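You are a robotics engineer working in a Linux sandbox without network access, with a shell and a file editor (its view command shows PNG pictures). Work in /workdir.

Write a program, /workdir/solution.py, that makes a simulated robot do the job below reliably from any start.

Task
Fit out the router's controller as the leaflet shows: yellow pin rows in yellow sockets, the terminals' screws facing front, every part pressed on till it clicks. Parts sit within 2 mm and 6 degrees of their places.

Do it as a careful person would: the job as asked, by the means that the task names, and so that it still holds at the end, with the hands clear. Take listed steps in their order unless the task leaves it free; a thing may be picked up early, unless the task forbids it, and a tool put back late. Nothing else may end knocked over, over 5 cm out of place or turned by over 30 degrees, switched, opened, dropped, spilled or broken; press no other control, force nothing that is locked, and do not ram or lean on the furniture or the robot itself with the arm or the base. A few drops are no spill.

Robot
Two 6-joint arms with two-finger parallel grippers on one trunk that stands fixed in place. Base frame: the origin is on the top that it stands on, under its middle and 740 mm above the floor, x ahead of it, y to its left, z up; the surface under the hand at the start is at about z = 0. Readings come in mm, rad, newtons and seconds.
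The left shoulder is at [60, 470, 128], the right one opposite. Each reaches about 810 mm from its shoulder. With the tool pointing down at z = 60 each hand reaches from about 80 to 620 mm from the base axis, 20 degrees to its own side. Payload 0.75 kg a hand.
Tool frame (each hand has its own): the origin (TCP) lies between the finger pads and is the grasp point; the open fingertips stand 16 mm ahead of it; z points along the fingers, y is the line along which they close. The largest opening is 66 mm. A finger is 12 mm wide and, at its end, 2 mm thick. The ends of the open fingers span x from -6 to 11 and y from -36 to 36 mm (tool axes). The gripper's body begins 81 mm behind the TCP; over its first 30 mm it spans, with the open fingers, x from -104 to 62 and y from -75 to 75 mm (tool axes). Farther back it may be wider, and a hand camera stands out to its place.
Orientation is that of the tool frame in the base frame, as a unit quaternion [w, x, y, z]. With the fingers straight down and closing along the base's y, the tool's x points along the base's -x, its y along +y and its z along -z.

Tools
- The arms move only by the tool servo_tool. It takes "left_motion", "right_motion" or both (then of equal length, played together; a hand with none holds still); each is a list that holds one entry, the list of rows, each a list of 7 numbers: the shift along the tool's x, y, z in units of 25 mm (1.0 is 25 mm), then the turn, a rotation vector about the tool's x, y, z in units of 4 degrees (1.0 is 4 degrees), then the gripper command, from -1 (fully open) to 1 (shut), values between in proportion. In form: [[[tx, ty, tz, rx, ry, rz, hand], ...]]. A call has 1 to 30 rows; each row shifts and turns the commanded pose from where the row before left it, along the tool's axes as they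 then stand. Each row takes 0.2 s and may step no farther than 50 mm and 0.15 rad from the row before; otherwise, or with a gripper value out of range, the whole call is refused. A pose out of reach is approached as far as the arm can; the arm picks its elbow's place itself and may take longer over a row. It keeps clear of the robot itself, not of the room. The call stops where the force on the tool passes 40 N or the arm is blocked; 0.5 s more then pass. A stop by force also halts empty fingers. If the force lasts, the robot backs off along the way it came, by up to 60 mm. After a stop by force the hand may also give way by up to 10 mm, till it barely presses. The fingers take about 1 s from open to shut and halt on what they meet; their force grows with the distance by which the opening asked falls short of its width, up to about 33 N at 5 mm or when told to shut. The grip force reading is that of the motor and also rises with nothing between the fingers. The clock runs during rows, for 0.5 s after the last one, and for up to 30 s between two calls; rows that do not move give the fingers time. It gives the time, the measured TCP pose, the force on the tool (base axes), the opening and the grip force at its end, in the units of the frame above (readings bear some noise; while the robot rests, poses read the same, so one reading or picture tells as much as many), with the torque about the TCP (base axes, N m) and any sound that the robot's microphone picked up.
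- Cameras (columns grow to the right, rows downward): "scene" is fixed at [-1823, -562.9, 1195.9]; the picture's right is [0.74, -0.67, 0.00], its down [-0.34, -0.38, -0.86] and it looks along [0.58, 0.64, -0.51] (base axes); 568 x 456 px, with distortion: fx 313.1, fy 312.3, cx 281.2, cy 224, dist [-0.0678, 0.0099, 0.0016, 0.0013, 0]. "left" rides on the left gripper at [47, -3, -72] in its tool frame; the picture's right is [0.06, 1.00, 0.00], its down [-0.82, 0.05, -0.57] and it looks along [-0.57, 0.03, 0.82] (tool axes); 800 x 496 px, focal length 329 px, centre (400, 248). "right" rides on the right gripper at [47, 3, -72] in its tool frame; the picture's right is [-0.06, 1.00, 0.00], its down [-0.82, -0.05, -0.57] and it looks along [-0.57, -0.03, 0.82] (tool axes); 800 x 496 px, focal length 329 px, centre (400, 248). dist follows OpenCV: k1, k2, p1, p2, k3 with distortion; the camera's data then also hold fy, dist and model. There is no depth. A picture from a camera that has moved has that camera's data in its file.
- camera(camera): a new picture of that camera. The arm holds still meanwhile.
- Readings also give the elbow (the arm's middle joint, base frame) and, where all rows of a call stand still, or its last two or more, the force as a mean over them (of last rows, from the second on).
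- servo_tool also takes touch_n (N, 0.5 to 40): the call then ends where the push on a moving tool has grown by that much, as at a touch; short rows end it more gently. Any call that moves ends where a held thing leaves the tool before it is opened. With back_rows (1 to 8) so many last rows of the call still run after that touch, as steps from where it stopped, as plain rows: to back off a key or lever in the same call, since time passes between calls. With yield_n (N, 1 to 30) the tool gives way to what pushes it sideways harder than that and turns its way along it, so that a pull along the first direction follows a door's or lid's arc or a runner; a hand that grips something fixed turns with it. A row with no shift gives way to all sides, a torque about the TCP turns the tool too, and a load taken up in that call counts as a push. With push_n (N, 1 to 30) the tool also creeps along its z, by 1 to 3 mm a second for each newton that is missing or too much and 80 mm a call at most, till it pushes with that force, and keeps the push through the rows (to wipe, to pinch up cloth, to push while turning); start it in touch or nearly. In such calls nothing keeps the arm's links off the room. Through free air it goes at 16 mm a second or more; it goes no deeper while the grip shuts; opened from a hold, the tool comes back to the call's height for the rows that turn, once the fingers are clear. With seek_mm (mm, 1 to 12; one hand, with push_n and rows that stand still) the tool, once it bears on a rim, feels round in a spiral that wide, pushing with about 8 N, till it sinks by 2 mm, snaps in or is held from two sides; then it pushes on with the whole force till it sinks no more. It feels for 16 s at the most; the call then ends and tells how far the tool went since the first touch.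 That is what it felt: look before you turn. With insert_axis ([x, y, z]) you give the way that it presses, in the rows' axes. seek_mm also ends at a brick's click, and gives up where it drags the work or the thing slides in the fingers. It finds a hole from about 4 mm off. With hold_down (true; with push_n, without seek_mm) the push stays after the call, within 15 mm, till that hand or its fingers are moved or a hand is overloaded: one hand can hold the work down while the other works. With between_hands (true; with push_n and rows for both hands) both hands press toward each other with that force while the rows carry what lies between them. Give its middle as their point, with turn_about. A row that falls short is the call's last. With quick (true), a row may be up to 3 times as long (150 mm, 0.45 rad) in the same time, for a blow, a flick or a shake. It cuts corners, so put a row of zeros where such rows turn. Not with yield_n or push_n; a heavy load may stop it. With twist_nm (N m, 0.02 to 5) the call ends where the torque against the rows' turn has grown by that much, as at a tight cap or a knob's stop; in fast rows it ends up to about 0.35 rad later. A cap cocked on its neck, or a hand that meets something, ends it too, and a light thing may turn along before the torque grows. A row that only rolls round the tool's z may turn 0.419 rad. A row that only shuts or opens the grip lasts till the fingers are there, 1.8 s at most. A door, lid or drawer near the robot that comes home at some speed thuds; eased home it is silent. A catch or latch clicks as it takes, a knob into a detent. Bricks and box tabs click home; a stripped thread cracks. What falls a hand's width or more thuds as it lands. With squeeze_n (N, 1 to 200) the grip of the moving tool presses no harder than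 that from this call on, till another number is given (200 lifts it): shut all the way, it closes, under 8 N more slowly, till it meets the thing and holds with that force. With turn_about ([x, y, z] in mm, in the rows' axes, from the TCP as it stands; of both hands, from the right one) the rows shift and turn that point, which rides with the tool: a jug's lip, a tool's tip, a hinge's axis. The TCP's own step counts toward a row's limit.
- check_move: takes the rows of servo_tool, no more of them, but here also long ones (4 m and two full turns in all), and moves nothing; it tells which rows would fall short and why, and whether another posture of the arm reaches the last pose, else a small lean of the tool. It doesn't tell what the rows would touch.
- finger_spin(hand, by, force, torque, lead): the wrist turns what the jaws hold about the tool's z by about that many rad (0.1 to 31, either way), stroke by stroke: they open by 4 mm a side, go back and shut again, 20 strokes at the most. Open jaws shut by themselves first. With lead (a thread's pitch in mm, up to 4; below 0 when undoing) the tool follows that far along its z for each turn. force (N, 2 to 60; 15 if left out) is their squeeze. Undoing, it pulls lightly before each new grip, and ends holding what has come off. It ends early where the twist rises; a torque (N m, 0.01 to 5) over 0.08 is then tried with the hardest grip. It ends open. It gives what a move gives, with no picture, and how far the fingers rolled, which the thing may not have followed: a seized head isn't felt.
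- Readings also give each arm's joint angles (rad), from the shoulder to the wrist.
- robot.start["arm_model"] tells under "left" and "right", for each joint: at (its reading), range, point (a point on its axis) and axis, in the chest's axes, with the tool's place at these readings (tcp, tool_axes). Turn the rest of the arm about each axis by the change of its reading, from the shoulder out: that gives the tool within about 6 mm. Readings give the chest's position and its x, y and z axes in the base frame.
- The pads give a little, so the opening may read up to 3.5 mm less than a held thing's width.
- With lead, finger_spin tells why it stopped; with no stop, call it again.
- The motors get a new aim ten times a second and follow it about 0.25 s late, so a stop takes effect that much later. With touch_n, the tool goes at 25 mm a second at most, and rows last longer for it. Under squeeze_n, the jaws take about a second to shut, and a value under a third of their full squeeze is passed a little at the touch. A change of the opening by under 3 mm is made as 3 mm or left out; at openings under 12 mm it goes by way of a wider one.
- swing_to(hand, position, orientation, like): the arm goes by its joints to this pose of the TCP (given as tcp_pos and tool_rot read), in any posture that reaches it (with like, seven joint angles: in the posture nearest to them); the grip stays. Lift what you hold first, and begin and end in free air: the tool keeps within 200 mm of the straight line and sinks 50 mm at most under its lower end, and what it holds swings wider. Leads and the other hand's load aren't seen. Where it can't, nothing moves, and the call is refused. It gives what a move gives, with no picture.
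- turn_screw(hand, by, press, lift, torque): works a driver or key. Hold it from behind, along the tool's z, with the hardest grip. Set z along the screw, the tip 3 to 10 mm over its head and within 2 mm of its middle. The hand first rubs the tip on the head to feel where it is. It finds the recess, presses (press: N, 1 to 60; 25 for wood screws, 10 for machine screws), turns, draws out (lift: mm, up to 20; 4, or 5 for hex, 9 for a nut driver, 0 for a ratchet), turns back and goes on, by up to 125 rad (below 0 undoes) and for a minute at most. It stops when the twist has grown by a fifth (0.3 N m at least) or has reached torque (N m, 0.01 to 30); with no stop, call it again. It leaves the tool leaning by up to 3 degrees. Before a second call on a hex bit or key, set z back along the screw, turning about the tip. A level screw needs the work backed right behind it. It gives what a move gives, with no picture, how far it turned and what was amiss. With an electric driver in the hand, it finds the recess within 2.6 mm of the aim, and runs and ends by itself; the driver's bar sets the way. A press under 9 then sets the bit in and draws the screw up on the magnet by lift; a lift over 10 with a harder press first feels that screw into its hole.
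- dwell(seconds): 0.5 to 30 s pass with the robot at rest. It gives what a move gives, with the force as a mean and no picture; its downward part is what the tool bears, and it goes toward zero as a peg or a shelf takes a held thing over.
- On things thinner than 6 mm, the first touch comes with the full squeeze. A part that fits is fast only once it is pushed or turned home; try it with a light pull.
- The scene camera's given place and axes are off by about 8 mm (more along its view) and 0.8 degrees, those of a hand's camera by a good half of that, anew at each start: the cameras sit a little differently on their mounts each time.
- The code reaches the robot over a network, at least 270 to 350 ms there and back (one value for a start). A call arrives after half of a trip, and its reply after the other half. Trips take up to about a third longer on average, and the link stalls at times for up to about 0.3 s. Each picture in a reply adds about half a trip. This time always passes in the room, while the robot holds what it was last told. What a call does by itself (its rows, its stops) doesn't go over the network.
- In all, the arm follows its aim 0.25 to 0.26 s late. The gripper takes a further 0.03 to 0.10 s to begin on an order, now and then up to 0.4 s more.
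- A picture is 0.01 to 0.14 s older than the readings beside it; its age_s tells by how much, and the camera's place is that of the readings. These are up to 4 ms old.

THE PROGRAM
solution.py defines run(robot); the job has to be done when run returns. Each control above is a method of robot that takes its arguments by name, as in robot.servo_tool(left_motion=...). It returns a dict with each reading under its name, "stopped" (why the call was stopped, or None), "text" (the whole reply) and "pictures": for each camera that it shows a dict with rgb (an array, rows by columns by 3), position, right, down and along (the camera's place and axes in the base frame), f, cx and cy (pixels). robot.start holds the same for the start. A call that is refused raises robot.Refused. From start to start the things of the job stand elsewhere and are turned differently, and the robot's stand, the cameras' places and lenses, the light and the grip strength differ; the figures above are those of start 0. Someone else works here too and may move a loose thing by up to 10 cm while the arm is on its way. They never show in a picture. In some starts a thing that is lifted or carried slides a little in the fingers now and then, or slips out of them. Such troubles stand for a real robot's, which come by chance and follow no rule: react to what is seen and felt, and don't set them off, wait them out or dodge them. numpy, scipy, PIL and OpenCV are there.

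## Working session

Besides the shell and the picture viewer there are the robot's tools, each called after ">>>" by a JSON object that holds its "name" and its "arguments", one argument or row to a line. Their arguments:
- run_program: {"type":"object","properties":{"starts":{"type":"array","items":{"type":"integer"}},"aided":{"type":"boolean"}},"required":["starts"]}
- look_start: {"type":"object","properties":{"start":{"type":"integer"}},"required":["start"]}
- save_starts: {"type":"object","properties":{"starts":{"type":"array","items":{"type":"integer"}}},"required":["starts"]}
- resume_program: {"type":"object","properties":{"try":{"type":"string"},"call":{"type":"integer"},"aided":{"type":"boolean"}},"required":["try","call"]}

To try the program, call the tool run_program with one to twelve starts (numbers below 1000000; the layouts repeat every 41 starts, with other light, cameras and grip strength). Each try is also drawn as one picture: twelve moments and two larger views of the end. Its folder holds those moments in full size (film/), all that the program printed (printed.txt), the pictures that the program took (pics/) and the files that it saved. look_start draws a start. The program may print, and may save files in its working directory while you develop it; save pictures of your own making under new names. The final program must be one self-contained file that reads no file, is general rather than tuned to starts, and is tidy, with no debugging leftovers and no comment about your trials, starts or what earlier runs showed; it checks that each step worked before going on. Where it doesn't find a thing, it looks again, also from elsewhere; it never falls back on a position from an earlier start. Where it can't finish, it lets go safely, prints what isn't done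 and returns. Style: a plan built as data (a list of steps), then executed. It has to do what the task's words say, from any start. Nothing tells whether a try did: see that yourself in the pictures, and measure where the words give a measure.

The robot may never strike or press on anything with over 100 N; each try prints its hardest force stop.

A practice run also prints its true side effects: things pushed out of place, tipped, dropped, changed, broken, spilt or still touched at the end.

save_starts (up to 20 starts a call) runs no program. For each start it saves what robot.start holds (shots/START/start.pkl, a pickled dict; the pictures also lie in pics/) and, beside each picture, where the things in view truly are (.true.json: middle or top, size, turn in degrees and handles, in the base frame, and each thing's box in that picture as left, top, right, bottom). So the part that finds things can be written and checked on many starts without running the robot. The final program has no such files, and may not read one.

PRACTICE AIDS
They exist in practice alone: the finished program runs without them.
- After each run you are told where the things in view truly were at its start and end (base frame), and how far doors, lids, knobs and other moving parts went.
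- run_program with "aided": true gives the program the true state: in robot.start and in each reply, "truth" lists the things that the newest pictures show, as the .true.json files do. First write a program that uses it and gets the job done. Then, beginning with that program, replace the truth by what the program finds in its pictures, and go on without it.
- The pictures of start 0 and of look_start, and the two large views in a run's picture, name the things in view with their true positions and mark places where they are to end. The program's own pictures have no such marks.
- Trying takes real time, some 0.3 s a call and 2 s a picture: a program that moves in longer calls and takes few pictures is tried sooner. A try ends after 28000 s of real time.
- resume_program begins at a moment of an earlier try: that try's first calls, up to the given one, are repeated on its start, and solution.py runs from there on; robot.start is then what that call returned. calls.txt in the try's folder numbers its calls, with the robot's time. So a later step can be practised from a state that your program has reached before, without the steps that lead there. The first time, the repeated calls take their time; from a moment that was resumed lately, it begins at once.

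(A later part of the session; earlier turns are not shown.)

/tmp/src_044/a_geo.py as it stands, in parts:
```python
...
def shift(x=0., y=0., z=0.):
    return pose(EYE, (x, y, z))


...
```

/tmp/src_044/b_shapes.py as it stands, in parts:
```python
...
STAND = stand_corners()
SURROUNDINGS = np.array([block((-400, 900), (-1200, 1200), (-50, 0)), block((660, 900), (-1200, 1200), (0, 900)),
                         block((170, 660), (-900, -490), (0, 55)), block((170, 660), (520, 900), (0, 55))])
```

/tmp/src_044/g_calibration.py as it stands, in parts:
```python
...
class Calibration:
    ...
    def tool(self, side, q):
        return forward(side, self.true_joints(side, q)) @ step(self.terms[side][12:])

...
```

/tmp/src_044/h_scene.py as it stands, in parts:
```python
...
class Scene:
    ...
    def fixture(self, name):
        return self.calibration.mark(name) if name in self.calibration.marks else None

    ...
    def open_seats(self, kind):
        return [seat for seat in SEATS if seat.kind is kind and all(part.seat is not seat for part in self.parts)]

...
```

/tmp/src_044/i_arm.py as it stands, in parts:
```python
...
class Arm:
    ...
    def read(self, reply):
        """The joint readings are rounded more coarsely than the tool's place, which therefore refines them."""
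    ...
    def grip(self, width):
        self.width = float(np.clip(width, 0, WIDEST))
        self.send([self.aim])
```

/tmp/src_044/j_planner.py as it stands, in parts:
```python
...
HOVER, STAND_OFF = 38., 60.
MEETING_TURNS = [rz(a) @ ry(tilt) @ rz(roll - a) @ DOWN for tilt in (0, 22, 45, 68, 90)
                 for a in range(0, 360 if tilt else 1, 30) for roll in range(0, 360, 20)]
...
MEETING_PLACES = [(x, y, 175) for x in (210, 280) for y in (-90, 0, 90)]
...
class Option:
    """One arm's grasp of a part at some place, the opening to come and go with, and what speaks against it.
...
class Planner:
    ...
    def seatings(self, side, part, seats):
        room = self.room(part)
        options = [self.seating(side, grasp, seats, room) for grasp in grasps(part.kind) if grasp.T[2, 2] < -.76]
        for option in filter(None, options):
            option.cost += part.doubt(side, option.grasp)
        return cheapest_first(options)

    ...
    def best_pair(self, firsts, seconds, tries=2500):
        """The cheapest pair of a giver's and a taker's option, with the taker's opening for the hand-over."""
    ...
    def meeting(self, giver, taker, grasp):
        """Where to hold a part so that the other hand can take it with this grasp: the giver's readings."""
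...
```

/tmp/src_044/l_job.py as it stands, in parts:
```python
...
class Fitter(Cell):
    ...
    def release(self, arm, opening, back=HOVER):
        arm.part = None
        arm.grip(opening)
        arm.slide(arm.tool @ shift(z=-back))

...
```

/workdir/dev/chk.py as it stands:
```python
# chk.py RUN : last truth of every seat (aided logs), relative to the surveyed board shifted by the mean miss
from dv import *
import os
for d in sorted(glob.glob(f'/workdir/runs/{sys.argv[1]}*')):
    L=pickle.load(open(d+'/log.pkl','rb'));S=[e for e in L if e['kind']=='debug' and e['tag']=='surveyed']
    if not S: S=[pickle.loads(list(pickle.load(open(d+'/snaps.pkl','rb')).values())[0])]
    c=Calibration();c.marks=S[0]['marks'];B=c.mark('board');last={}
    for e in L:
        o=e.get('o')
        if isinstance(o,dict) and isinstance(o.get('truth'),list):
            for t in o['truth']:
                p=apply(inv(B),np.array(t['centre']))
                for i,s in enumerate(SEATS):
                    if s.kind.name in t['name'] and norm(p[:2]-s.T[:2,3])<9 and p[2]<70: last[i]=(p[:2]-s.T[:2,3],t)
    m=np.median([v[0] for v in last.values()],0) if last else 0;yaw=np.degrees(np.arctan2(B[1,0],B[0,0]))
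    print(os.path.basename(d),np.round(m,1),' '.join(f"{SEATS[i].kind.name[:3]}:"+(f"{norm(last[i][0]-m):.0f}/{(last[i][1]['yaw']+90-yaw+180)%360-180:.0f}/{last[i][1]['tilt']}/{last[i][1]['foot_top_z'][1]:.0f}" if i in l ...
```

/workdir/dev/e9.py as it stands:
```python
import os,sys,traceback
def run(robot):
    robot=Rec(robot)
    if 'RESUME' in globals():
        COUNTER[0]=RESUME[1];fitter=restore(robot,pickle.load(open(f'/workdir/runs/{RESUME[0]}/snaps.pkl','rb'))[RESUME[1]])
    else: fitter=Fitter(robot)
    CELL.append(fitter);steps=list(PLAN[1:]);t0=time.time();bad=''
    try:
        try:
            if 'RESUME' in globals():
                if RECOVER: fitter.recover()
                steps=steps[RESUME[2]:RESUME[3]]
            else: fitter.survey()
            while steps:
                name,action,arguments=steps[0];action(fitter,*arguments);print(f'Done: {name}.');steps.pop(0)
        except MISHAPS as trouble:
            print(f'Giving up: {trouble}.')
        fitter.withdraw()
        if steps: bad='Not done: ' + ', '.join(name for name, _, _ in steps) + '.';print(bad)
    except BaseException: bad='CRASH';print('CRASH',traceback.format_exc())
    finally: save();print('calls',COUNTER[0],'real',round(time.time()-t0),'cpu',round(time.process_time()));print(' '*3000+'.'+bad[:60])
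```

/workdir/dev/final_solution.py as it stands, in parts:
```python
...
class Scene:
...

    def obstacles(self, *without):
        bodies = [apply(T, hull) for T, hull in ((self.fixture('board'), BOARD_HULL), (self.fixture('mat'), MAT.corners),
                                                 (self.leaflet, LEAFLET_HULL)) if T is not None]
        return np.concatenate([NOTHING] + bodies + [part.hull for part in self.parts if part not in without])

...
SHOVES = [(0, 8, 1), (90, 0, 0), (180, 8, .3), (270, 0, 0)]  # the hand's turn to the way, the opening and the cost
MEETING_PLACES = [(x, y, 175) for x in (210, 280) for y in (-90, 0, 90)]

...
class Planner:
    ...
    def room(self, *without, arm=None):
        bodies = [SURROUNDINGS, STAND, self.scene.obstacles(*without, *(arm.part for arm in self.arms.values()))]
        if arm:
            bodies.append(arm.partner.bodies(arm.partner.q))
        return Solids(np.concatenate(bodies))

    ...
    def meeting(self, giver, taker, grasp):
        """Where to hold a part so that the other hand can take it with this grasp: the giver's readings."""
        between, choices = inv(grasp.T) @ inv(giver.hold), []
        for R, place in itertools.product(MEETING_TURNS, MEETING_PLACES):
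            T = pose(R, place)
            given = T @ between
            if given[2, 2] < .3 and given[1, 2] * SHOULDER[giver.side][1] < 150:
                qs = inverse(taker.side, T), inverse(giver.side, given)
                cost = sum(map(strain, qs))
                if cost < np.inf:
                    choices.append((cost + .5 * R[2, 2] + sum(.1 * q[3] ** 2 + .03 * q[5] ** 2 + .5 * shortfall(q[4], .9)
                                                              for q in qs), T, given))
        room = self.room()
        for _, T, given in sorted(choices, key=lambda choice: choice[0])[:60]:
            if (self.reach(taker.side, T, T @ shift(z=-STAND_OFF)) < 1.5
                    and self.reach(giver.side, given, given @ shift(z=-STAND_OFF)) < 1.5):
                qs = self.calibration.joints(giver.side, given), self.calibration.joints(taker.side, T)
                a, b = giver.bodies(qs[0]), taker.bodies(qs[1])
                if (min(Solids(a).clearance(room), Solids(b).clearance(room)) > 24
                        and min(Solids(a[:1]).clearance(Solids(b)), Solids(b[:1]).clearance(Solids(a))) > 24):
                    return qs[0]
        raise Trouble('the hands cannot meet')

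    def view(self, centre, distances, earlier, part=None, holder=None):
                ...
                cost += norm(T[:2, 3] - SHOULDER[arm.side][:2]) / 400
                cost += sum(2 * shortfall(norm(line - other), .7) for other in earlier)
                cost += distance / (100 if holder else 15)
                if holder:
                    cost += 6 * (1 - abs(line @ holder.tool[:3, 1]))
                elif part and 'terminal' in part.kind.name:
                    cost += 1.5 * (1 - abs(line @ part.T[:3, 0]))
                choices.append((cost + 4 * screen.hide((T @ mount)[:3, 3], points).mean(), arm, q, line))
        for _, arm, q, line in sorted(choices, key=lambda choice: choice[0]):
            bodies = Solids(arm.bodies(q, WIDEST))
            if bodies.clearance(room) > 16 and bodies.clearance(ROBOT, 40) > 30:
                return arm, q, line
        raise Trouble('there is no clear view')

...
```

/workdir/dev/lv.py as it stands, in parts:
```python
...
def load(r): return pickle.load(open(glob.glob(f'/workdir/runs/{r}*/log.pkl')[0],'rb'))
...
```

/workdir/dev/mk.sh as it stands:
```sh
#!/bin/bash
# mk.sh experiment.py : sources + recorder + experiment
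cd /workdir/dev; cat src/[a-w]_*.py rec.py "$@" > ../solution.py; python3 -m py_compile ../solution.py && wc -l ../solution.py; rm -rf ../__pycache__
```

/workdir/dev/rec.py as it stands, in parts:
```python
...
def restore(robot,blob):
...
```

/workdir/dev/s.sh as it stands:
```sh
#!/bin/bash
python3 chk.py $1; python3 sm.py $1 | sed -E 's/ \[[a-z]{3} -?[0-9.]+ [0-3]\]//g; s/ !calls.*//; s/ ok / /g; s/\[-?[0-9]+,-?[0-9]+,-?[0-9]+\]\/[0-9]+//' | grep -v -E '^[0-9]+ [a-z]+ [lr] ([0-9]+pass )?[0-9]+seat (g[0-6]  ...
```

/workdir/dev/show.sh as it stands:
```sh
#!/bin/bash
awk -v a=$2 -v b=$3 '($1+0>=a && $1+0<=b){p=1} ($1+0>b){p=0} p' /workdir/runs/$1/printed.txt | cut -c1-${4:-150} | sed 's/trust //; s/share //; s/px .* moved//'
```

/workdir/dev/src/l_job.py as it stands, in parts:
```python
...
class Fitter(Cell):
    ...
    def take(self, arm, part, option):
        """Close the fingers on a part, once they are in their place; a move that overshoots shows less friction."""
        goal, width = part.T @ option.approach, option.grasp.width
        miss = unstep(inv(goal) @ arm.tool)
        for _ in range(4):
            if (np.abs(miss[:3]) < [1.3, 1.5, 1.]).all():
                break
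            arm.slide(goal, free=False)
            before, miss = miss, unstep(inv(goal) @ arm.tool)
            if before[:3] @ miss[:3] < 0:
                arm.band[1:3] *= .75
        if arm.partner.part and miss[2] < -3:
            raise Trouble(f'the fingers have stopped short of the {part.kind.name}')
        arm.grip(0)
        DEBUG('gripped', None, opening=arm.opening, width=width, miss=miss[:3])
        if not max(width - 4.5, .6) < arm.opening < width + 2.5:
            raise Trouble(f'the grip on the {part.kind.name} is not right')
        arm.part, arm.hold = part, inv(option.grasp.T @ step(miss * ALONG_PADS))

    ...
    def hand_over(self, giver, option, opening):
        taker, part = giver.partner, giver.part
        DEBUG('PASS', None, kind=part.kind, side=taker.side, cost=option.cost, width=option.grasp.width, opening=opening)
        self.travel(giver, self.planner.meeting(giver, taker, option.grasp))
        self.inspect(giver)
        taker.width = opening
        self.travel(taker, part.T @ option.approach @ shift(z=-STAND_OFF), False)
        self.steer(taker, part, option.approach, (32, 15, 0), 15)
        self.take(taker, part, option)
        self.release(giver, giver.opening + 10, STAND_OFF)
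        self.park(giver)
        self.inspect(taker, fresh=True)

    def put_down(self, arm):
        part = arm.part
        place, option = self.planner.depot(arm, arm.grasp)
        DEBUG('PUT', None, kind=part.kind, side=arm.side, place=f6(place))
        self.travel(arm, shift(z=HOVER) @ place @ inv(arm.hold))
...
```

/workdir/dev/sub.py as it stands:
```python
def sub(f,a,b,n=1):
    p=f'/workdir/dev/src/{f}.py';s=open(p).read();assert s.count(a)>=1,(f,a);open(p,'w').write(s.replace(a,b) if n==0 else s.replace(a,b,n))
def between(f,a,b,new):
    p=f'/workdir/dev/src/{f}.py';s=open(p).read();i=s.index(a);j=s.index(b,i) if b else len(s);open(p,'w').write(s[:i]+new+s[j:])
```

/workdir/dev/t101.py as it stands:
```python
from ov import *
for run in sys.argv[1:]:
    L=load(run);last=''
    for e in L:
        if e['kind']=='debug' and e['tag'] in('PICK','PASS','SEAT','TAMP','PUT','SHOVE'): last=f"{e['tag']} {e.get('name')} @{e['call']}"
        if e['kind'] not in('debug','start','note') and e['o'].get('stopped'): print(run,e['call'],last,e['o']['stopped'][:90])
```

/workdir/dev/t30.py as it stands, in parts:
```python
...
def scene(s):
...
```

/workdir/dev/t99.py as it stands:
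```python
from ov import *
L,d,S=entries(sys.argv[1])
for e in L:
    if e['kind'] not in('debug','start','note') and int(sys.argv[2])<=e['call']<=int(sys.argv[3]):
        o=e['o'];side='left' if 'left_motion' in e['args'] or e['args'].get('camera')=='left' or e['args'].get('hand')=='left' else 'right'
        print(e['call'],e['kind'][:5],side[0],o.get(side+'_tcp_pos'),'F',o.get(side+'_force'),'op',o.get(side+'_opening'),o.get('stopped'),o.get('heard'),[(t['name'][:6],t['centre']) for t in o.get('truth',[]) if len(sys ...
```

```bash
cd /workdir/dev; export OMP_NUM_THREADS=1 OPENBLAS_NUM_THREADS=1; cat > t106.py <<'E'
# meeting places with the scene moved so that the board is at x=167
from dv import *
exec(open('rec.py').read().split('def f6')[0])
n=bad=0
for d in sorted(glob.glob('/workdir/runs/04[0-3]_*'))[:int(sys.argv[1])]:
    try: L=pickle.load(open(d+'/log.pkl','rb'));SN=pickle.load(open(d+'/snaps.pkl','rb'))
    except Exception: continue
    for e in L:
        if e['kind']=='debug' and e['tag']=='PASS' and e['call'] in SN:
            c=restore(None,SN[e['call']]);sc=c.scene;dx=167-sc.fixture('board')[0,3]
            for m in sc.calibration.marks.values(): m[0]+=dx
            sc.leaflet=shift(dx)@sc.leaflet
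            for p in sc.parts: p.T=shift(dx)@p.T
            arm=next(a for a in c.arms.values() if a.part);part=arm.part
            cost,_,option,opening=c.planner.best_pair([Option(0,arm.side,arm.grasp,0)],c.planner.seatings(arm.partner.side,part,sc.open_seats(part.kind)))
            if not option: print('no option',part.kind.name);continue
            t=time.time();n+=1
            try: q=c.planner.meeting(arm,arm.partner,option.grasp);r=sc.calibration.tool(arm.side,q)[:3,3].round()
            except Trouble: r='FAIL';bad+=1
            print(d[-11:],part.kind.name,round(sc.leaflet[0,3]),r,round(time.time()-t,1),flush=True)
print(n,bad)
E
python3 t106.py 8
```

```text
041_start27 driver 349 [282. 122. 164.] 0.3
041_start27 driver 349 [282. -66. 168.] 0.2
041_start27 driver 349 [227. 111. 161.] 0.2
041_start27 relay 349 [265. -75. 174.] 0.2
041_start27 fuse 349 [222. 110. 162.] 0.2
041_start27 motor terminal 349 [226. 105. 161.] 0.2
041_start28 driver 334 [ 227. -108.  176.] 0.2
041_start28 driver 334 [ 219. -117.  172.] 0.2
041_start28 driver 334 [ 182. -106.  173.] 0.3
041_start28 driver 334 FAIL 0.3
041_start28 driver 334 [282. -66. 168.] 0.2
041_start28 driver 334 [193. -97. 155.] 0.3
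041_start28 relay 334 [228. 103. 168.] 0.1
041_start28 fuse 334 [194.  97. 158.] 0.2
041_start28 power terminal 334 [227. 110. 159.] 0.3
15 1
```

```bash
cd /workdir/dev; export OMP_NUM_THREADS=1 OPENBLAS_NUM_THREADS=1; cat > ed_tmp.py <<'E'
from sub import *
sub('j_planner',"MEETING_PLACES = [(x, y, 175) for x in (210, 280) for y in (-90, 0, 90)]",
"""MEETING_PLACES = [((x, y, z), cost) for x, z, cost in ((210, 175, 0), (280, 175, 0), (160, 175, .7), (190, 250, .7))
                  for y in (-90, 0, 90)]""")
sub('j_planner',"for R, place in itertools.product(MEETING_TURNS, MEETING_PLACES):","for R, (place, penalty) in itertools.product(MEETING_TURNS, MEETING_PLACES):")
sub('j_planner',"                cost = sum(map(strain, qs))\n","                cost = penalty + sum(map(strain, qs))\n")
sub('j_planner',"sorted(choices, key=lambda choice: choice[0])[:60]:","sorted(choices, key=lambda choice: choice[0]):")
sub('j_planner',"""        bodies = [SURROUNDINGS, STAND, self.scene.obstacles(*without, *(arm.part for arm in self.arms.values()))]
""","""        bodies = [STAND, self.scene.surroundings(), self.scene.obstacles(*without, *(arm.part for arm in self.arms.values()))]
""")
sub('h_scene',"""    def obstacles(self, *without):
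""","""    def surroundings(self):
        \"\"\"The table, the wall and the next work places, which are the nearer the nearer the board is.\"\"\"
        board = self.fixture('board')
        return SURROUNDINGS + [0 if board is None else min(board[0, 3] - 250, 0), 0, 0]

    def obstacles(self, *without):
""")
sub('l_job',"""        if not max(width - 4.5, .6) < arm.opening < width + 2.5:
""","""        if not max(width - 4.5, .6) < arm.opening < width + (.4 if arm.partner.part else 2.5):
""")
sub('l_job',"""        self.release(giver, giver.opening + 10, STAND_OFF)
""","""        try:
            self.release(giver, giver.opening + 10, STAND_OFF)
        except Trouble:  # a fingertip may have been gripped along with the part, so the part is taken back
            giver.grip(0)
            if giver.opening > 1:
                giver.part, taker.part = part, None
            raise
""")
E
python3 ed_tmp.py; grep -n "SURROUNDINGS\|660" src/*.py | cut -c1-170; python3 t106.py 30 | awk '{print}' | tail -60
```

```text
src/b_shapes.py:225:SURROUNDINGS = np.array([block((-400, 900), (-1200, 1200), (-50, 0)), block((660, 900), (-1200, 1200), (0, 900)),
src/b_shapes.py:226:                         block((170, 660), (-900, -490), (0, 55)), block((170, 660), (520, 900), (0, 55))])
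src/h_scene.py:69:        return SURROUNDINGS + [0 if board is None else min(board[0, 3] - 250, 0), 0, 0]
src/h_scene.py:185:            if kind.area < size < 5 * kind.shape.radius ** 2 and -40 < point[0] < 660 and abs(point[1]) < 500 and far < 520:
042_start68 fuse 350 [225. 105. 161.] 0.3
042_start68 motor terminal 350 [225. 104. 161.] 0.4
042_start69 driver 334 [283.  66. 176.] 0.4
042_start69 driver 334 [284. 123. 177.] 0.4
042_start69 driver 334 [282. -66. 169.] 0.4
042_start69 driver 334 [ 220. -106.  158.] 0.5
042_start69 relay 334 [193. 100. 165.] 0.4
042_start69 relay 334 [193. 100. 165.] 0.4
042_start69 fuse 334 [225. 105. 163.] 0.4
042_start69 power terminal 334 [229. 101. 159.] 0.4
042_start70 driver 360 [226. -74. 165.] 0.4
042_start70 driver 360 [226. -73. 166.] 0.4
042_start70 driver 360 [ 182. -100.  166.] 0.2
042_start70 relay 360 [216. 109. 155.] 0.4
042_start70 fuse 360 [224. -77. 171.] 0.4
042_start70 power terminal 360 [220. 108. 153.] 0.3
042_start72 driver 358 [301. 106. 151.] 0.2
042_start72 driver 358 [183. 107. 165.] 0.3
042_start72 driver 358 [192. -63. 172.] 0.5
042_start72 relay 358 [225.  99. 162.] 0.3
042_start72 fuse 358 [227. 100. 163.] 0.3
43_start110 driver 334 [284.  66. 176.] 0.4
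43_start110 driver 334 [283. 123. 177.] 0.5
43_start110 driver 334 [282. -66. 168.] 0.4
43_start110 relay 334 [227. 102. 170.] 0.4
43_start110 fuse 334 [195.  96. 159.] 0.4
43_start110 power terminal 334 [224. 108. 162.] 0.4
43_start111 driver 359 [226. -73. 164.] 0.3
43_start111 driver 359 [196. -61. 177.] 0.5
43_start111 driver 359 [ 230. -111.  157.] 0.4
43_start111 relay 359 [255.   8. 164.] 0.4
43_start111 fuse 359 [283.  68. 176.] 0.4
43_start111 power terminal 359 [220. 107. 152.] 0.3
043_start31 driver 358 [184. 107. 165.] 0.3
043_start31 driver 358 [280. 118. 157.] 0.3
043_start31 driver 358 [192. -62. 173.] 0.5
043_start31 driver 358 [192. -60. 176.] 0.5
043_start31 relay 358 [225.  99. 164.] 0.3
043_start31 fuse 358 [226.   9. 167.] 0.3
043_start69 driver 334 [283.  67. 176.] 0.4
043_start69 driver 334 [284. 122. 177.] 0.5
043_start69 driver 334 [282. -66. 169.] 0.3
043_start69 relay 334 [227. 102. 171.] 0.4
043_start69 fuse 334 [227. 100. 163.] 0.3
043_start69 power terminal 334 [225. 110. 157.] 0.4
043_start70 driver 359 [226. -73. 164.] 0.3
043_start70 driver 359 [284. 123. 177.] 0.5
043_start70 driver 359 [ 230. -111.  157.] 0.4
043_start70 relay 359 [216. 109. 156.] 0.4
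043_start70 fuse 359 [283.  68. 176.] 0.4
043_start70 power terminal 359 [221. 108. 151.] 0.3
043_start71 driver 318 [225. 119. 177.] 0.8
043_start71 driver 318 [220. 108. 155.] 0.4
043_start71 driver 318 [282. 123. 177.] 0.6
043_start71 module 318 [199.  27. 158.] 0.5
043_start71 relay 318 [222. 102. 164.] 0.4
043_start71 fuse 318 [ 221. -109.  163.] 0.4
043_start71 fuse 318 [ 215. -112.  161.] 0.4
043_start71 power terminal 318 [225. 103. 163.] 0.3
115 0
```

```bash
cd /workdir/dev; cat lint.py | cut -c1-200 | head -30; awk 'length>125 && !/DEBUG/{print FILENAME": "FNR": "length}' src/*.py; ./mk.sh e9.py
```

```text
import ast,sys,re,builtins,collections
src=open(sys.argv[1]).read();tree=ast.parse(src)
loads=collections.Counter(n.id for n in ast.walk(tree) if isinstance(n,ast.Name) and isinstance(n.ctx,ast.Load))
attrs=collections.Counter(n.attr for n in ast.walk(tree) if isinstance(n,ast.Attribute) and isinstance(n.ctx,ast.Load))
top=set()
for n in tree.body:
    if isinstance(n,(ast.FunctionDef,ast.ClassDef)): names=[n.name]
    elif isinstance(n,ast.Assign): names=[x.id for t in n.targets for x in ast.walk(t) if isinstance(x,ast.Name)]
    elif isinstance(n,(ast.Import,ast.ImportFrom)): names=[a.asname or a.name for a in n.names]
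    else: names=[]
    for x in names:
        if x in top: print('twice',x)
        top.add(x)
        if not loads[x] and x!='run': print('unused',x)
for c in ast.walk(tree):
    if isinstance(c,ast.ClassDef):
        for f in c.body:
            if isinstance(f,ast.FunctionDef) and not attrs[f.name] and f.name!='__init__': print('unused method',f.name)
    if isinstance(c,ast.Attribute) and isinstance(c.ctx,ast.Store) and not attrs[c.attr]: print('unused attribute',c.attr,c.lineno)
    if isinstance(c,ast.FunctionDef):
        st={n.id for n in ast.walk(c) if isinstance(n,ast.Name) and isinstance(n.ctx,ast.Store)}|{a.arg for n in ast.walk(c) if isinstance(n,ast.arguments) for a in n.args+[x for x in [n.vararg] if x]
        ld={n.id for n in ast.walk(c) if isinstance(n,ast.Name) and isinstance(n.ctx,ast.Load)}
        for x in st-ld-{'_','self'}: print('unused local',c.name,x)
        if c in tree.body or any(c in k.body for k in tree.body if isinstance(k,ast.ClassDef)):
            for x in ld-st-top-set(dir(builtins)): print('undefined',c.name,x)
for i,l in enumerate(src.split('\n'),1):
    if len(l)>125: print('long',i,len(l),l.strip()[:50])
    if l!=l.rstrip(): print('trailing',i)
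src/j_planner.py: 94: 126
2404 ../solution.py
```

```bash
cd /workdir/dev; cat > ed_tmp.py <<'E'
from sub import *
sub('j_planner',"""        bodies = [STAND, self.scene.surroundings(), self.scene.obstacles(*without, *(arm.part for arm in self.arms.values()))]
""","""        held = [arm.part for arm in self.arms.values()]
        bodies = [STAND, self.scene.surroundings(), self.scene.obstacles(*without, *held)]
""")
E
python3 ed_tmp.py; ./mk.sh e9.py
```

```text
2405 ../solution.py
```

>>> {"name": "run_program", "arguments": {
  "starts": [33,35,36,74,76,77],
  "aided": true
}}

```text
start 33: the program ran to its end; ended at 1422 s after 608 calls; force stops 0; side effects: none; picture: runs/045_start33/film.png
truly, at the start (base frame, mm): stepper driver middle [396.0, -116.0, 11.0], turned 22.0 degrees; processor module middle [386.0, -59.0, 8.0], turned -63.0 degrees; relay middle [379.0, 109.0, 8.0], turned 89.0 degrees; fuse middle [332.0, 294.0, 12.0], turned -146.0 degrees; motor terminal middle [289.0, 187.0, 21.0], turned -61.0 degrees; cover middle [192.0, -269.0, 8.0], turned -11.0 degrees; fan middle [525.0, -303.0, 14.0], turned 93.0 degrees; controller leaflet middle [548.0, -13.0, 133.0], turned -85.0 degrees
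truly, at the end (base frame, mm): processor module middle [262.0, 8.0, 20.0], turned -89.0 degrees; relay middle [262.0, 66.0, 25.0], turned 92.0 degrees; fuse middle [262.0, -41.0, 21.0], turned -89.0 degrees; motor terminal middle [217.0, 24.0, 22.0], turned -89.0 degrees; motor terminal middle [217.0, 68.0, 22.0], turned -89.0 degrees; motor terminal middle [217.0, -20.0, 22.0], turned -90.0 degrees; power terminal middle [217.0, -66.0, 22.0], turned -89.0 degrees; cover middle [283.0, 0.0, 50.0], turned -90.0 degrees; fan middle [283.0, 0.0, 60.0], turned 0.0 degrees; speed knob middle [262.0, -74.0, 55.0], turned -108.0 degrees; stop pin middle [280.0, -558.0, 26.0], turned -90.0 degrees; rest button middle [225.0, -558.0, 21.0], turned -90.0 degrees; heel post middle [335.0, -580.0, 31.0], turned -90.0 degrees; stop pin middle [280.0, -610.0, 26.0], turned -90.0 degrees; rest button middle [225.0, -610.0, 21.0], turned -90.0 degrees; heel post middle [335.0, -640.0, 31.0], turned -90.0 degrees
                                                                                                                                                                                                                                                                                                                                                                                                                                                                                                                                                                                                                                                                                                                                                                                                                                                                                                                                                                                                                                                                                                                                                                                                                                                                                                                                                                                                                                       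                                                                                                                                                                                                                                                                                                                                                                                                                                                                                                                                                                                                                                                                                                                                                                                                                                                                                                                                                                                                                                                                                                                                                           .

start 35: the program ran to its end; ended at 1329 s after 589 calls; force stops 0; side effects: none; picture: runs/045_start35/film.png
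truly, at the start (base frame, mm): cover middle [266.0, -401.0, 8.0], turned 2.0 degrees; fan middle [99.0, -146.0, 14.0], turned -153.0 degrees; controller leaflet middle [424.0, -111.0, 133.0], turned -91.0 degrees
truly, at the end (base frame, mm): relay middle [212.0, 16.0, 24.0], turned -88.0 degrees; motor terminal middle [167.0, 18.0, 22.0], turned -89.0 degrees; motor terminal middle [167.0, -70.0, 22.0], turned -89.0 degrees; motor terminal middle [167.0, -26.0, 22.0], turned -89.0 degrees; power terminal middle [167.0, -116.0, 22.0], turned -89.0 degrees; cover middle [233.0, -50.0, 50.0], turned -90.0 degrees; fan middle [233.0, -50.0, 59.0], turned -89.0 degrees; stop pin middle [230.0, -608.0, 26.0], turned -90.0 degrees; heel post middle [285.0, -630.0, 31.0], turned -90.0 degrees; controller leaflet middle [424.0, -111.0, 133.0], turned -91.0 degrees; stop pin middle [230.0, -660.0, 26.0], turned -90.0 degrees; heel post middle [285.0, -690.0, 31.0], turned -90.0 degrees; stop pin middle [230.0, -712.0, 26.0], turned -90.0 degrees
                                                                                                                                                                                                                                                                                                                                                                                                                                                                                                                                                                                                                                                                                                                                                                                                                                                                                                                                                                                                                                                                                                                                                                                                                                                                                                                                                                                      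                                                                                                                                                                                                                                                                                                                                                                                                                                                                                                                                                                                                                                                                                                                                                                                                                                                                                                                                                                                                                                                                                                                                                                                                            .

start 36: the program ran to its end; ended at 1357 s after 580 calls; force stops 0; side effects: none; picture: runs/045_start36/film.png
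truly, at the start (base frame, mm): stepper driver middle [301.0, 160.0, 11.0], turned -13.0 degrees; processor module middle [273.0, 24.0, 8.0], turned -131.0 degrees; cover middle [34.0, -181.0, 8.0], turned -77.0 degrees; fan middle [245.0, -266.0, 14.0], turned -15.0 degrees; speed knob middle [271.0, -65.0, 9.0], turned 59.0 degrees; heel post middle [235.0, -690.0, 31.0], turned -90.0 degrees; controller leaflet middle [453.0, -114.0, 133.0], turned -85.0 degrees
truly, at the end (base frame, mm): relay middle [162.0, 16.0, 24.0], turned -90.0 degrees; motor terminal middle [117.0, 18.0, 22.0], turned -89.0 degrees; motor terminal middle [117.0, -26.0, 22.0], turned -90.0 degrees; motor terminal middle [117.0, -70.0, 22.0], turned -90.0 degrees; power terminal middle [117.0, -116.0, 22.0], turned -89.0 degrees; cover middle [183.0, -50.0, 50.0], turned -90.0 degrees; fan middle [183.0, -50.0, 59.0], turned 0.0 degrees; speed knob middle [162.0, -124.0, 55.0], turned 52.0 degrees; heel post middle [235.0, -630.0, 31.0], turned -90.0 degrees; controller leaflet middle [453.0, -114.0, 133.0], turned -85.0 degrees; heel post middle [235.0, -690.0, 31.0], turned -90.0 degrees
                                                                                                                                                                                                                                                                                                                                                                                                                                                                                                                                                                                                                                                                                                                                                                                                                                                                                                                                                                                                                                                                                                                                                                                                                                                 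                                                                                                                                                                                                                                                                                                                                                                                                                                                                                                                                                                                                                                                                                                                                                                                                                                                                                                                                                                                                                                                                                                                                                                                                                                                                                                                                                 .

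start 74: the program ran to its end; ended at 1261 s after 550 calls; force stops 0; side effects: none; picture: runs/045_start74/film.png
truly, at the start (base frame, mm): stepper driver middle [396.0, -116.0, 11.0], turned 22.0 degrees; processor module middle [386.0, -59.0, 8.0], turned -63.0 degrees; relay middle [379.0, 109.0, 8.0], turned 89.0 degrees; fuse middle [332.0, 294.0, 12.0], turned -146.0 degrees; motor terminal middle [289.0, 187.0, 21.0], turned -61.0 degrees; cover middle [192.0, -269.0, 8.0], turned -11.0 degrees; fan middle [525.0, -303.0, 14.0], turned 93.0 degrees; controller leaflet middle [548.0, -13.0, 133.0], turned -85.0 degrees
truly, at the end (base frame, mm): relay middle [262.0, 66.0, 24.0], turned -88.0 degrees; motor terminal middle [217.0, -20.0, 22.0], turned -89.0 degrees; motor terminal middle [217.0, 68.0, 22.0], turned -90.0 degrees; motor terminal middle [217.0, 24.0, 22.0], turned -89.0 degrees; power terminal middle [217.0, -66.0, 22.0], turned -90.0 degrees; cover middle [283.0, 0.0, 50.0], turned -90.0 degrees; fan middle [283.0, 0.0, 59.0], turned -180.0 degrees; speed knob middle [262.0, -74.0, 55.0], turned -76.0 degrees; stop pin middle [280.0, -558.0, 26.0], turned -90.0 degrees; rest button middle [225.0, -558.0, 21.0], turned -90.0 degrees; heel post middle [335.0, -580.0, 31.0], turned -90.0 degrees; stop pin middle [280.0, -610.0, 26.0], turned -90.0 degrees; rest button middle [225.0, -610.0, 21.0], turned -90.0 degrees; heel post middle [335.0, -640.0, 31.0], turned -90.0 degrees; stop pin middle [280.0, -662.0, 26.0], turned -90.0 degrees; rest button middle [225.0, -662.0, 21.0], turned -90.0 degrees
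                                                                                                                                                                                                                                                                                                                                                                                                                                                                                                                                                                                                                                                                                                                                                                                                                                                                                                                                                                                                                                                                                                                                                                                                                                                                                                                                                                                                                                                                                                                                                                                                                                                                                                                                                                                                                                                                                                                                                                                                                                                                                                                                                                                                                                                                                                                                                                                                                                                                                                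                                                                                                  .

start 76: the program ran to its end; ended at 1402 s after 610 calls; force stops 0; side effects: none; picture: runs/045_start76/film.png
truly, at the start (base frame, mm): stepper driver middle [251.0, 40.0, 17.0], turned -101.0 degrees; fuse middle [281.0, 90.0, 12.0], turned 166.0 degrees; motor terminal middle [259.0, 169.0, 21.0], turned -102.0 degrees; cover middle [266.0, -401.0, 8.0], turned 2.0 degrees; controller leaflet middle [424.0, -111.0, 133.0], turned -91.0 degrees
truly, at the end (base frame, mm): relay middle [212.0, 16.0, 24.0], turned -88.0 degrees; motor terminal middle [167.0, -26.0, 22.0], turned -89.0 degrees; motor terminal middle [167.0, -70.0, 22.0], turned -90.0 degrees; motor terminal middle [167.0, 18.0, 22.0], turned -89.0 degrees; power terminal middle [167.0, -116.0, 22.0], turned -90.0 degrees; cover middle [233.0, -50.0, 50.0], turned -90.0 degrees; fan middle [233.0, -50.0, 59.0], turned -90.0 degrees; speed knob middle [212.0, -124.0, 55.0], turned -99.0 degrees; stop pin middle [230.0, -608.0, 26.0], turned -90.0 degrees; heel post middle [285.0, -630.0, 31.0], turned -90.0 degrees; rest button middle [175.0, -608.0, 21.0], turned -90.0 degrees; controller leaflet middle [424.0, -111.0, 133.0], turned -91.0 degrees; stop pin middle [230.0, -660.0, 26.0], turned -90.0 degrees; heel post middle [285.0, -690.0, 31.0], turned -90.0 degrees; stop pin middle [230.0, -712.0, 26.0], turned -90.0 degrees
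                                                                                                                                                                                                                                                                                                                                                                                                                                                                                                                                                                                                                                                                                                                                                                                                                                                                                                                                                                                                                                                                                                                                                                                                                                                                                                                                                                                                                                                                                                                                                                                                                                                                                                                                                                                                                                                                                                                                                                                                                                                                                                                                                                                                                                                                                                                                                                                                                                                                                                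                                                                                                  .

start 77: the program ran to its end; ended at 1325 s after 591 calls; force stops 1, the hardest at 40 N; side effects: none; picture: runs/045_start77/film.png
truly, at the start (base frame, mm): stepper driver middle [301.0, 160.0, 11.0], turned -13.0 degrees; cover middle [34.0, -181.0, 8.0], turned -77.0 degrees; controller leaflet middle [453.0, -114.0, 133.0], turned -85.0 degrees
truly, at the end (base frame, mm): relay middle [162.0, 16.0, 24.0], turned 90.0 degrees; motor terminal middle [117.0, 18.0, 22.0], turned -89.0 degrees; motor terminal middle [117.0, -26.0, 22.0], turned -89.0 degrees; motor terminal middle [117.0, -70.0, 22.0], turned -89.0 degrees; power terminal middle [117.0, -116.0, 22.0], turned -90.0 degrees; cover middle [183.0, -50.0, 50.0], turned -90.0 degrees; fan middle [183.0, -50.0, 59.0], turned -89.0 degrees; speed knob middle [162.0, -124.0, 55.0], turned -1.0 degrees; heel post middle [235.0, -630.0, 31.0], turned -90.0 degrees; controller leaflet middle [453.0, -114.0, 133.0], turned -85.0 degrees; heel post middle [235.0, -690.0, 31.0], turned -90.0 degrees
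                                                                                                                                                                                                                                                                                                                                                                                                                                                                                                                                                                                                                                                                                                                                                                                                                                                                                                                                                                                                                                                                                                                                                                                                                                                                                                                                                                                                                                                                                                                                                                                                                                                                                                                                                                                                                                                                                                                                                                                                                                                                                                                                                                                                                                                                                                                                                                                                                                                                                                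                                                                                                  .
```

```bash
cd /workdir/dev; export OMP_NUM_THREADS=1 OPENBLAS_NUM_THREADS=1; ./s.sh 045 | cut -c1-260; grep -h -E "Backing|slipped|Giving|could not|While" ../runs/045_*/printed.txt | sort | uniq -c; python3 t101.py 045_start77 | cut -c1-250
```

```text
045_start33 [-1.1 -0.6] dri:1/2/0/34 dri:0/2/0/34 dri:1/1/0/34 mod:0/2/1/28 rel:1/-177/1/37 fus:0/2/0/31 mot:1/2/0/33 mot:1/2/0/33 mot:1/1/0/33 pow:1/2/0/33 cov:0/1/0/57 fan:0/91/1/74 kno:1/-17/0/64
045_start35 [-3.7  0.6] dri:0/-0/0/34 dri:0/1/0/34 dri:0/-0/0/34 mod:0/-0/1/28 rel:0/2/0/36 fus:0/3/1/31 mot:0/1/0/33 mot:0/1/0/33 mot:0/1/0/33 pow:0/1/0/33 cov:0/-0/0/57 fan:0/1/0/73 kno:0/-20/0/64
045_start36 [-3.2 -4.1] dri:0/1/0/34 dri:0/1/0/34 dri:0/-0/0/34 mod:0/-0/0/28 rel:0/-0/2/36 fus:0/-178/0/31 mot:0/1/0/33 mot:0/-0/0/33 mot:0/-0/0/33 pow:0/1/0/33 cov:0/-0/0/57 fan:0/90/1/74 kno:0/142/0/64
045_start74 [-1.7 -1.6] dri:1/3/0/35 dri:0/2/0/34 dri:1/2/1/34 mod:0/1/0/28 rel:1/3/0/36 fus:1/-179/0/31 mot:1/1/0/33 mot:1/2/0/33 mot:1/2/0/33 pow:1/1/0/33 cov:0/1/0/57 fan:0/-89/0/73 kno:1/15/0/64
045_start76 [-3.4  1.5] dri:0/2/1/34 dri:0/1/0/34 dri:0/-0/0/34 mod:1/-0/0/28 rel:0/2/0/36 fus:1/-177/0/31 mot:0/1/0/33 mot:0/1/0/33 mot:0/-0/0/33 pow:0/-0/0/33 cov:0/-0/0/57 fan:0/-0/1/74 kno:0/-9/0/64
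045_start77 [-3.4 -3.8] dri:0/2/0/34 dri:0/1/1/34 dri:0/-0/0/34 mod:1/1/0/28 rel:0/180/2/36 fus:1/-0/0/31 mot:0/1/0/33 mot:0/1/0/33 mot:0/1/0/33 pow:0/-0/0/33 cov:0/-0/0/57 fan:0/1/0/73 kno:0/89/0/64
== 045_start33;74 driver l 83pass !driver is not as expected. 92pass !driver is not as expected. 101pass !driver is not as expected. 110put
== 045_start35;28 driver r 37put;315 motor l 324pass 339seat g10 F16 
== 045_start36;167 module l 177seat g5 F19  [mod 1.7 4];407 power l 415pass 431seat g4 F19  [dri 2.4 4]
== 045_start74;443 cover r !right arm was held up. !The cover has slipped out of fingers.
== 045_start76;329 motor l 337pass 354seat g11 F16 
== 045_start77;258 fuse l !left arm was held up.;336 motor l 344seat g3 F13  !motor terminal is not where it was.;
      3 Backing off: the driver is not as expected.
      1 Backing off: the left arm was held up.
      1 Backing off: the motor terminal is not where it was.
      1 Backing off: the right arm was held up.
      1 The cover has slipped out of the fingers.
045_start77 268 PICK fuse @258 stopped in row 1 (left hand): the force on the tool passed its limit at 40 N (the readings
```

```bash
cd /workdir/dev; export OMP_NUM_THREADS=1 OPENBLAS_NUM_THREADS=1; ./show.sh 045_start33 74 112 200; echo; ./show.sh 045_start74 440 470 200; python3 t99.py 045_start74 443 462 cover | cut -c1-220
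```

```text
74 examine driver 0.91 1.00 moved [-0.7, -0.1, 1.5, 7.4, -2.3, 3.0]
74 PICK driver side left cost 4.56 at [226.0, 94.0, 19.0] tilt 99.09 width 14.2 opening 28.2 lean 9.15
77 close_in driver 0.94 1.00 moved [-1.0, 0.2, 0.8, -0.1, 1.5, -0.1]
79 close_in driver 0.90 1.00 moved [-0.0, -0.1, 0.1, 0.6, 0.3, 0.1]
81 gripped opening 12.9 width 14.2 miss [-0.53, -0.74, 0.04]
83 inspect driver 0.91 0.96  [1.5, 0.0, 0.3, -0.1, -2.5, 0.1]
83 PASS driver side right cost 2.78 width 14.2 opening 28.2
86 inspect driver 0.92 0.96  [0.0, -0.0, 0.0, -0.0, -0.1, 0.0]
88 close_in driver 0.26 1.00 moved [-9.6, 15.2, -3.9, -0.1, -0.5, -0.3]
90 close_in driver 0.05 1.00 moved [0.7, 4.2, -0.2, 0.8, 0.0, 0.0]
Backing off: the driver is not as expected.
92 inspect driver 0.90 0.96  [0.0, -0.0, 0.0, -0.0, -0.1, 0.0]
92 PASS driver side right cost 4.28 width 14.2 opening 28.2
95 inspect driver 0.89 0.96  [0.0, -0.0, 0.0, -0.0, -0.1, 0.0]
97 close_in driver 0.28 1.00 moved [-6.8, 15.0, -4.8, 0.2, 1.2, 0.7]
99 close_in driver 0.03 1.00 moved [-3.6, 5.0, -1.6, 0.5, 0.0, 0.3]
Backing off: the driver is not as expected.
101 inspect driver 0.90 0.96  [0.0, -0.0, 0.0, -0.0, -0.1, 0.0]
101 PASS driver side right cost 5.78 width 14.2 opening 28.2
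104 inspect driver 0.89 0.96  [0.0, -0.0, 0.0, -0.0, -0.1, 0.0]
106 close_in driver 0.22 1.00 moved [-7.8, 15.2, -3.6, 0.1, 0.2, 0.1]
108 close_in driver 0.04 1.00 moved [-1.9, 5.3, -1.0, 0.8, -0.0, 0.1]
Backing off: the driver is not as expected.
110 inspect driver 0.90 0.96  [0.0, -0.0, 0.0, -0.0, -0.1, 0.0]
110 PUT driver side left place [130.3, -56.2, 7.6, -58.4, -84.0, 84.0]

441 board edges 0.85 covered False moved [0.3, -0.8, -0.2, -0.1, -0.1, -0.3]
441 check power terminal 0.90 1.00 moved [-0.0, -0.1, 0.5, 0.0, -1.9, 0.2]
441 STANDS power terminal stands [0.52, 1.87, 0.03]
Done: check the parts on the board.
443 examine cover 0.97 1.00 moved [-1.4, -1.5, -0.3, -0.2, 0.3, -0.2]
443 PICK cover side right cost 0.31 at [189.0, -268.0, 7.0] tilt 0.0 width 46.6 opening 60.6 lean 0.0
445 close_in cover 0.67 0.48 moved [1.3, -1.2, 0.1, -0.0, 0.0, 0.0]
447 close_in cover 0.60 0.42 moved [0.2, -0.1, 0.2, -0.0, 0.0, 0.0]
449 gripped opening 46.2 width 46.6 miss [0.02, 0.55, -0.48]
Backing off: the right arm was held up.
The cover has slipped out of the fingers.
455 examine cover 0.91 0.93 moved [-0.6, -0.1, -0.9, -0.4, 0.1, 0.0]
455 PICK cover side right cost 0.31 at [190.0, -267.0, 7.0] tilt 0.0 width 46.6 opening 60.6 lean 0.0
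457 close_in cover 0.88 0.93 moved [-0.2, 0.0, 0.4, 0.1, 0.0, 0.2]
459 close_in cover 0.84 0.88 moved [0.2, -0.1, 0.2, 0.0, 0.0, 0.0]
461 gripped opening 46.2 width 46.6 miss [-0.3, -0.21, 0.54]
463 inspect cover 0.75 0.84  [-0.6, -0.0, -0.2, -0.1, -0.2, 0.0]
463 SEAT cover side right cost 0.0 y 0.0 opening 61.2 tool [2.4, 0.0, 21.2, 0.0, -179.8, 0.1]
468 board edges 0.77 covered False moved [-1.5, -0.5, 0.7, 0.3, -0.0, -0.3]
468 witness cover 0.90 0.91 moved [-0.9, 0.6, -7.0, -0.2, 0.4, 0.4]
468 gauge miss [-0.65, 0.83, 21.76] worst 1.95 tilt 1.03
470 board edges 0.74 covered False moved [-1.4, -0.6, 0.8, 0.3, -0.0, -0.3]
470 witness cover 0.88 0.91 moved [0.1, 0.3, -0.2, 0.1, -0.1, -0.1]
470 gauge miss [-0.12, 0.06, 12.17] worst 0.42 tilt 0.31
443 camer r None F None op None None None [('cover', [192.0, -269.0, 8.0])]
444 servo r [188.1, -265.9, 58.7] F [-0.4, 0.9, -2.0] op 60.9 None None [('cover', [192.0, -269.0, 8.0])]
445 camer r None F None op None None None [('cover', [192.0, -269.0, 8.0])]
446 servo r [189.2, -263.8, 36.4] F [1.6, 1.8, 0.4] op 60.9 None None [('cover', [192.0, -269.0, 8.0])]
447 camer r None F None op None None None [('cover', [192.0, -269.0, 8.0])]
448 servo r [189.6, -263.5, 21.5] F [1.3, 0.1, -0.8] op 60.9 None None [('cover', [192.0, -269.0, 8.0])]
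449 servo r [189.7, -263.4, 21.6] F [-0.7, 1.3, 0.8] op 46.2 None None [('cover', [192.0, -269.0, 8.0])]
450 servo r [190.4, -263.8, 57.1] F [0.0, -0.5, -1.1] op 0.0 stopped in row 6 (right hand): the held thing left the tool; the commanded pose is now the measured one None [('cover', [191.0, -269.0, 8.0])]
451 servo r [190.4, -263.8, 57.1] F [-0.5, -0.3, -0.9] op 0.0 None None [('cover', [191.0, -269.0, 8.0])]
452 servo r [190.5, -263.9, 57.2] F [-1.1, -0.3, -2.4] op 9.9 None None [('cover', [191.0, -269.0, 8.0])]
453 swing r [190.6, -263.8, 57.2] F [-3.3, -2.6, -1.1] op 9.9 None None [('cover', [191.0, -269.0, 8.0])]
454 servo r [213.1, -335.8, 139.5] F [0.0, -1.7, -3.1] op 66.0 None None [('cover', [191.0, -269.0, 8.0])]
455 camer r None F None op None None None [('cover', [191.0, -269.0, 8.0])]
456 servo r [193.8, -261.5, 59.5] F [1.1, -1.2, -0.4] op 60.9 None None [('cover', [191.0, -269.0, 8.0])]
457 camer r None F None op None None None [('cover', [191.0, -269.0, 8.0])]
458 servo r [193.3, -261.0, 36.1] F [-0.7, 0.8, -1.6] op 60.9 None None [('cover', [191.0, -269.0, 8.0])]
459 camer r None F None op None None None [('cover', [191.0, -269.0, 8.0])]
460 servo r [193.3, -260.8, 20.7] F [2.3, 4.1, 0.5] op 60.9 None None [('cover', [191.0, -269.0, 8.0])]
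461 servo r [193.5, -261.0, 20.7] F [0.9, 1.0, 0.2] op 46.2 None None [('cover', [192.0, -269.0, 8.0])]
462 servo r [194.4, -262.5, 58.2] F [0.1, -1.6, -2.9] op 46.2 None None [('cover', [192.0, -270.0, 45.0])]
```

```bash
cd /workdir/dev; export OMP_NUM_THREADS=1 OPENBLAS_NUM_THREADS=1; ./show.sh 045_start77 255 290 200; python3 t99.py 045_start77 258 275 fuse | cut -c1-220
```

```text
255 board edges 0.7 covered False moved [-0.6, 1.4, 1.1, 0.1, 0.3, 0.1]
255 check relay 0.80 1.00 moved [0.0, -0.2, -1.0, 1.2, -0.5, -0.5]
255 STANDS relay stands [-1.03, -0.54, -1.24]
Done: fit the relay.
258 examine fuse 0.93 1.00 moved [3.3, -2.0, 0.9, -1.5, -0.3, 1.3]
258 PICK fuse side left cost 1.11 at [4.0, 201.0, 3.0] tilt 87.74 width 19.1 opening 33.1 lean 2.37
260 close_in fuse 0.95 1.00 moved [-0.6, -0.6, 0.4, -0.2, 0.7, 0.2]
262 close_in fuse 0.95 1.00 moved [-0.3, 0.1, -0.4, -0.4, 0.5, -0.1]
Backing off: the left arm was held up.
273 examine fuse 0.95 1.00 moved [-1.0, 0.2, -1.6, -0.2, 0.8, -0.4]
273 PICK fuse side left cost 1.09 at [2.0, 202.0, 1.0] tilt 87.3 width 19.1 opening 33.1 lean 2.7
275 close_in fuse 0.93 1.00 moved [-1.9, 0.0, -1.9, -0.2, -1.5, -0.7]
277 close_in fuse 0.88 1.00 moved [0.2, -0.2, -0.1, 0.0, -0.8, 0.1]
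279 gripped opening 18.1 width 19.1 miss [-0.41, -0.61, -0.96]
281 inspect fuse 0.83 0.91  [-1.0, 0.0, -0.1, -0.1, -0.6, -0.1]
281 PASS fuse side right cost 0.56 width 5.1 opening 19.1
284 inspect fuse 0.79 0.91  [0.0, -0.0, 0.0, 0.0, 0.0, -0.0]
288 close_in fuse 0.83 1.00 moved [1.0, -1.5, -2.2, -0.1, 0.1, -0.4]
290 close_in fuse 0.83 1.00 moved [0.3, -0.2, 0.0, 0.3, 0.2, 0.0]
258 camer l None F None op None None None [('fuse', [-1.0, 200.0, 2.0])]
259 servo l [-0.4, 200.3, 53.2] F [-0.4, -0.3, -0.9] op 32.8 None None [('fuse', [-1.0, 200.0, 2.0])]
260 camer l None F None op None None None [('fuse', [-1.0, 200.0, 2.0])]
261 servo l [-0.3, 203.5, 28.7] F [0.1, -1.2, -0.8] op 32.8 None None [('fuse', [-1.0, 200.0, 2.0])]
262 camer l None F None op None None None [('fuse', [-1.0, 200.0, 2.0])]
263 servo l [1.0, 203.2, 15.7] F [-1.7, 1.7, 2.6] op 33.0 None None [('fuse', [-1.0, 200.0, 2.0])]
264 servo l [0.9, 203.1, 15.6] F [1.7, 6.3, 6.8] op 33.0 None None [('fuse', [-1.0, 200.0, 2.0])]
265 servo l [0.9, 203.0, 15.6] F [1.0, 2.9, 8.8] op 33.1 None None [('fuse', [-1.0, 200.0, 2.0])]
266 servo l [0.9, 203.0, 15.6] F [0.6, 0.5, 15.1] op 33.0 None None [('fuse', [-1.0, 200.0, 2.0])]
267 servo l [0.9, 203.0, 15.6] F [1.8, -1.5, 16.3] op 33.0 None None [('fuse', [-1.0, 200.0, 2.0])]
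268 servo l [0.5, 204.7, 15.5] F [0.3, -0.1, 0.5] op 23.2 stopped in row 1 (left hand): the force on the tool passed its limit at 40 N (the readings are from after the stop); the commanded pose is now the measured one No
269 servo l [0.5, 204.7, 15.5] F [0.6, 0.8, 1.1] op 33.3 None None [('fuse', [-1.0, 200.0, 2.0])]
270 servo l [-2.0, 203.8, 51.5] F [-2.4, -1.9, -1.6] op 33.3 None None [('fuse', [-1.0, 200.0, 2.0])]
271 swing l [-2.3, 203.8, 51.5] F [0.3, -0.2, -1.8] op 33.3 None None [('fuse', [-1.0, 200.0, 2.0])]
272 servo l [28.0, 207.9, 58.2] F [-1.5, 2.9, -2.3] op 65.9 None None [('fuse', [-1.0, 200.0, 2.0])]
273 camer l None F None op None None None [('fuse', [-1.0, 200.0, 2.0])]
274 servo l [3.3, 204.4, 51.0] F [-0.2, 2.2, -2.1] op 33.0 None None [('fuse', [-1.0, 200.0, 2.0])]
275 camer l None F None op None None None [('fuse', [-1.0, 200.0, 2.0])]
```

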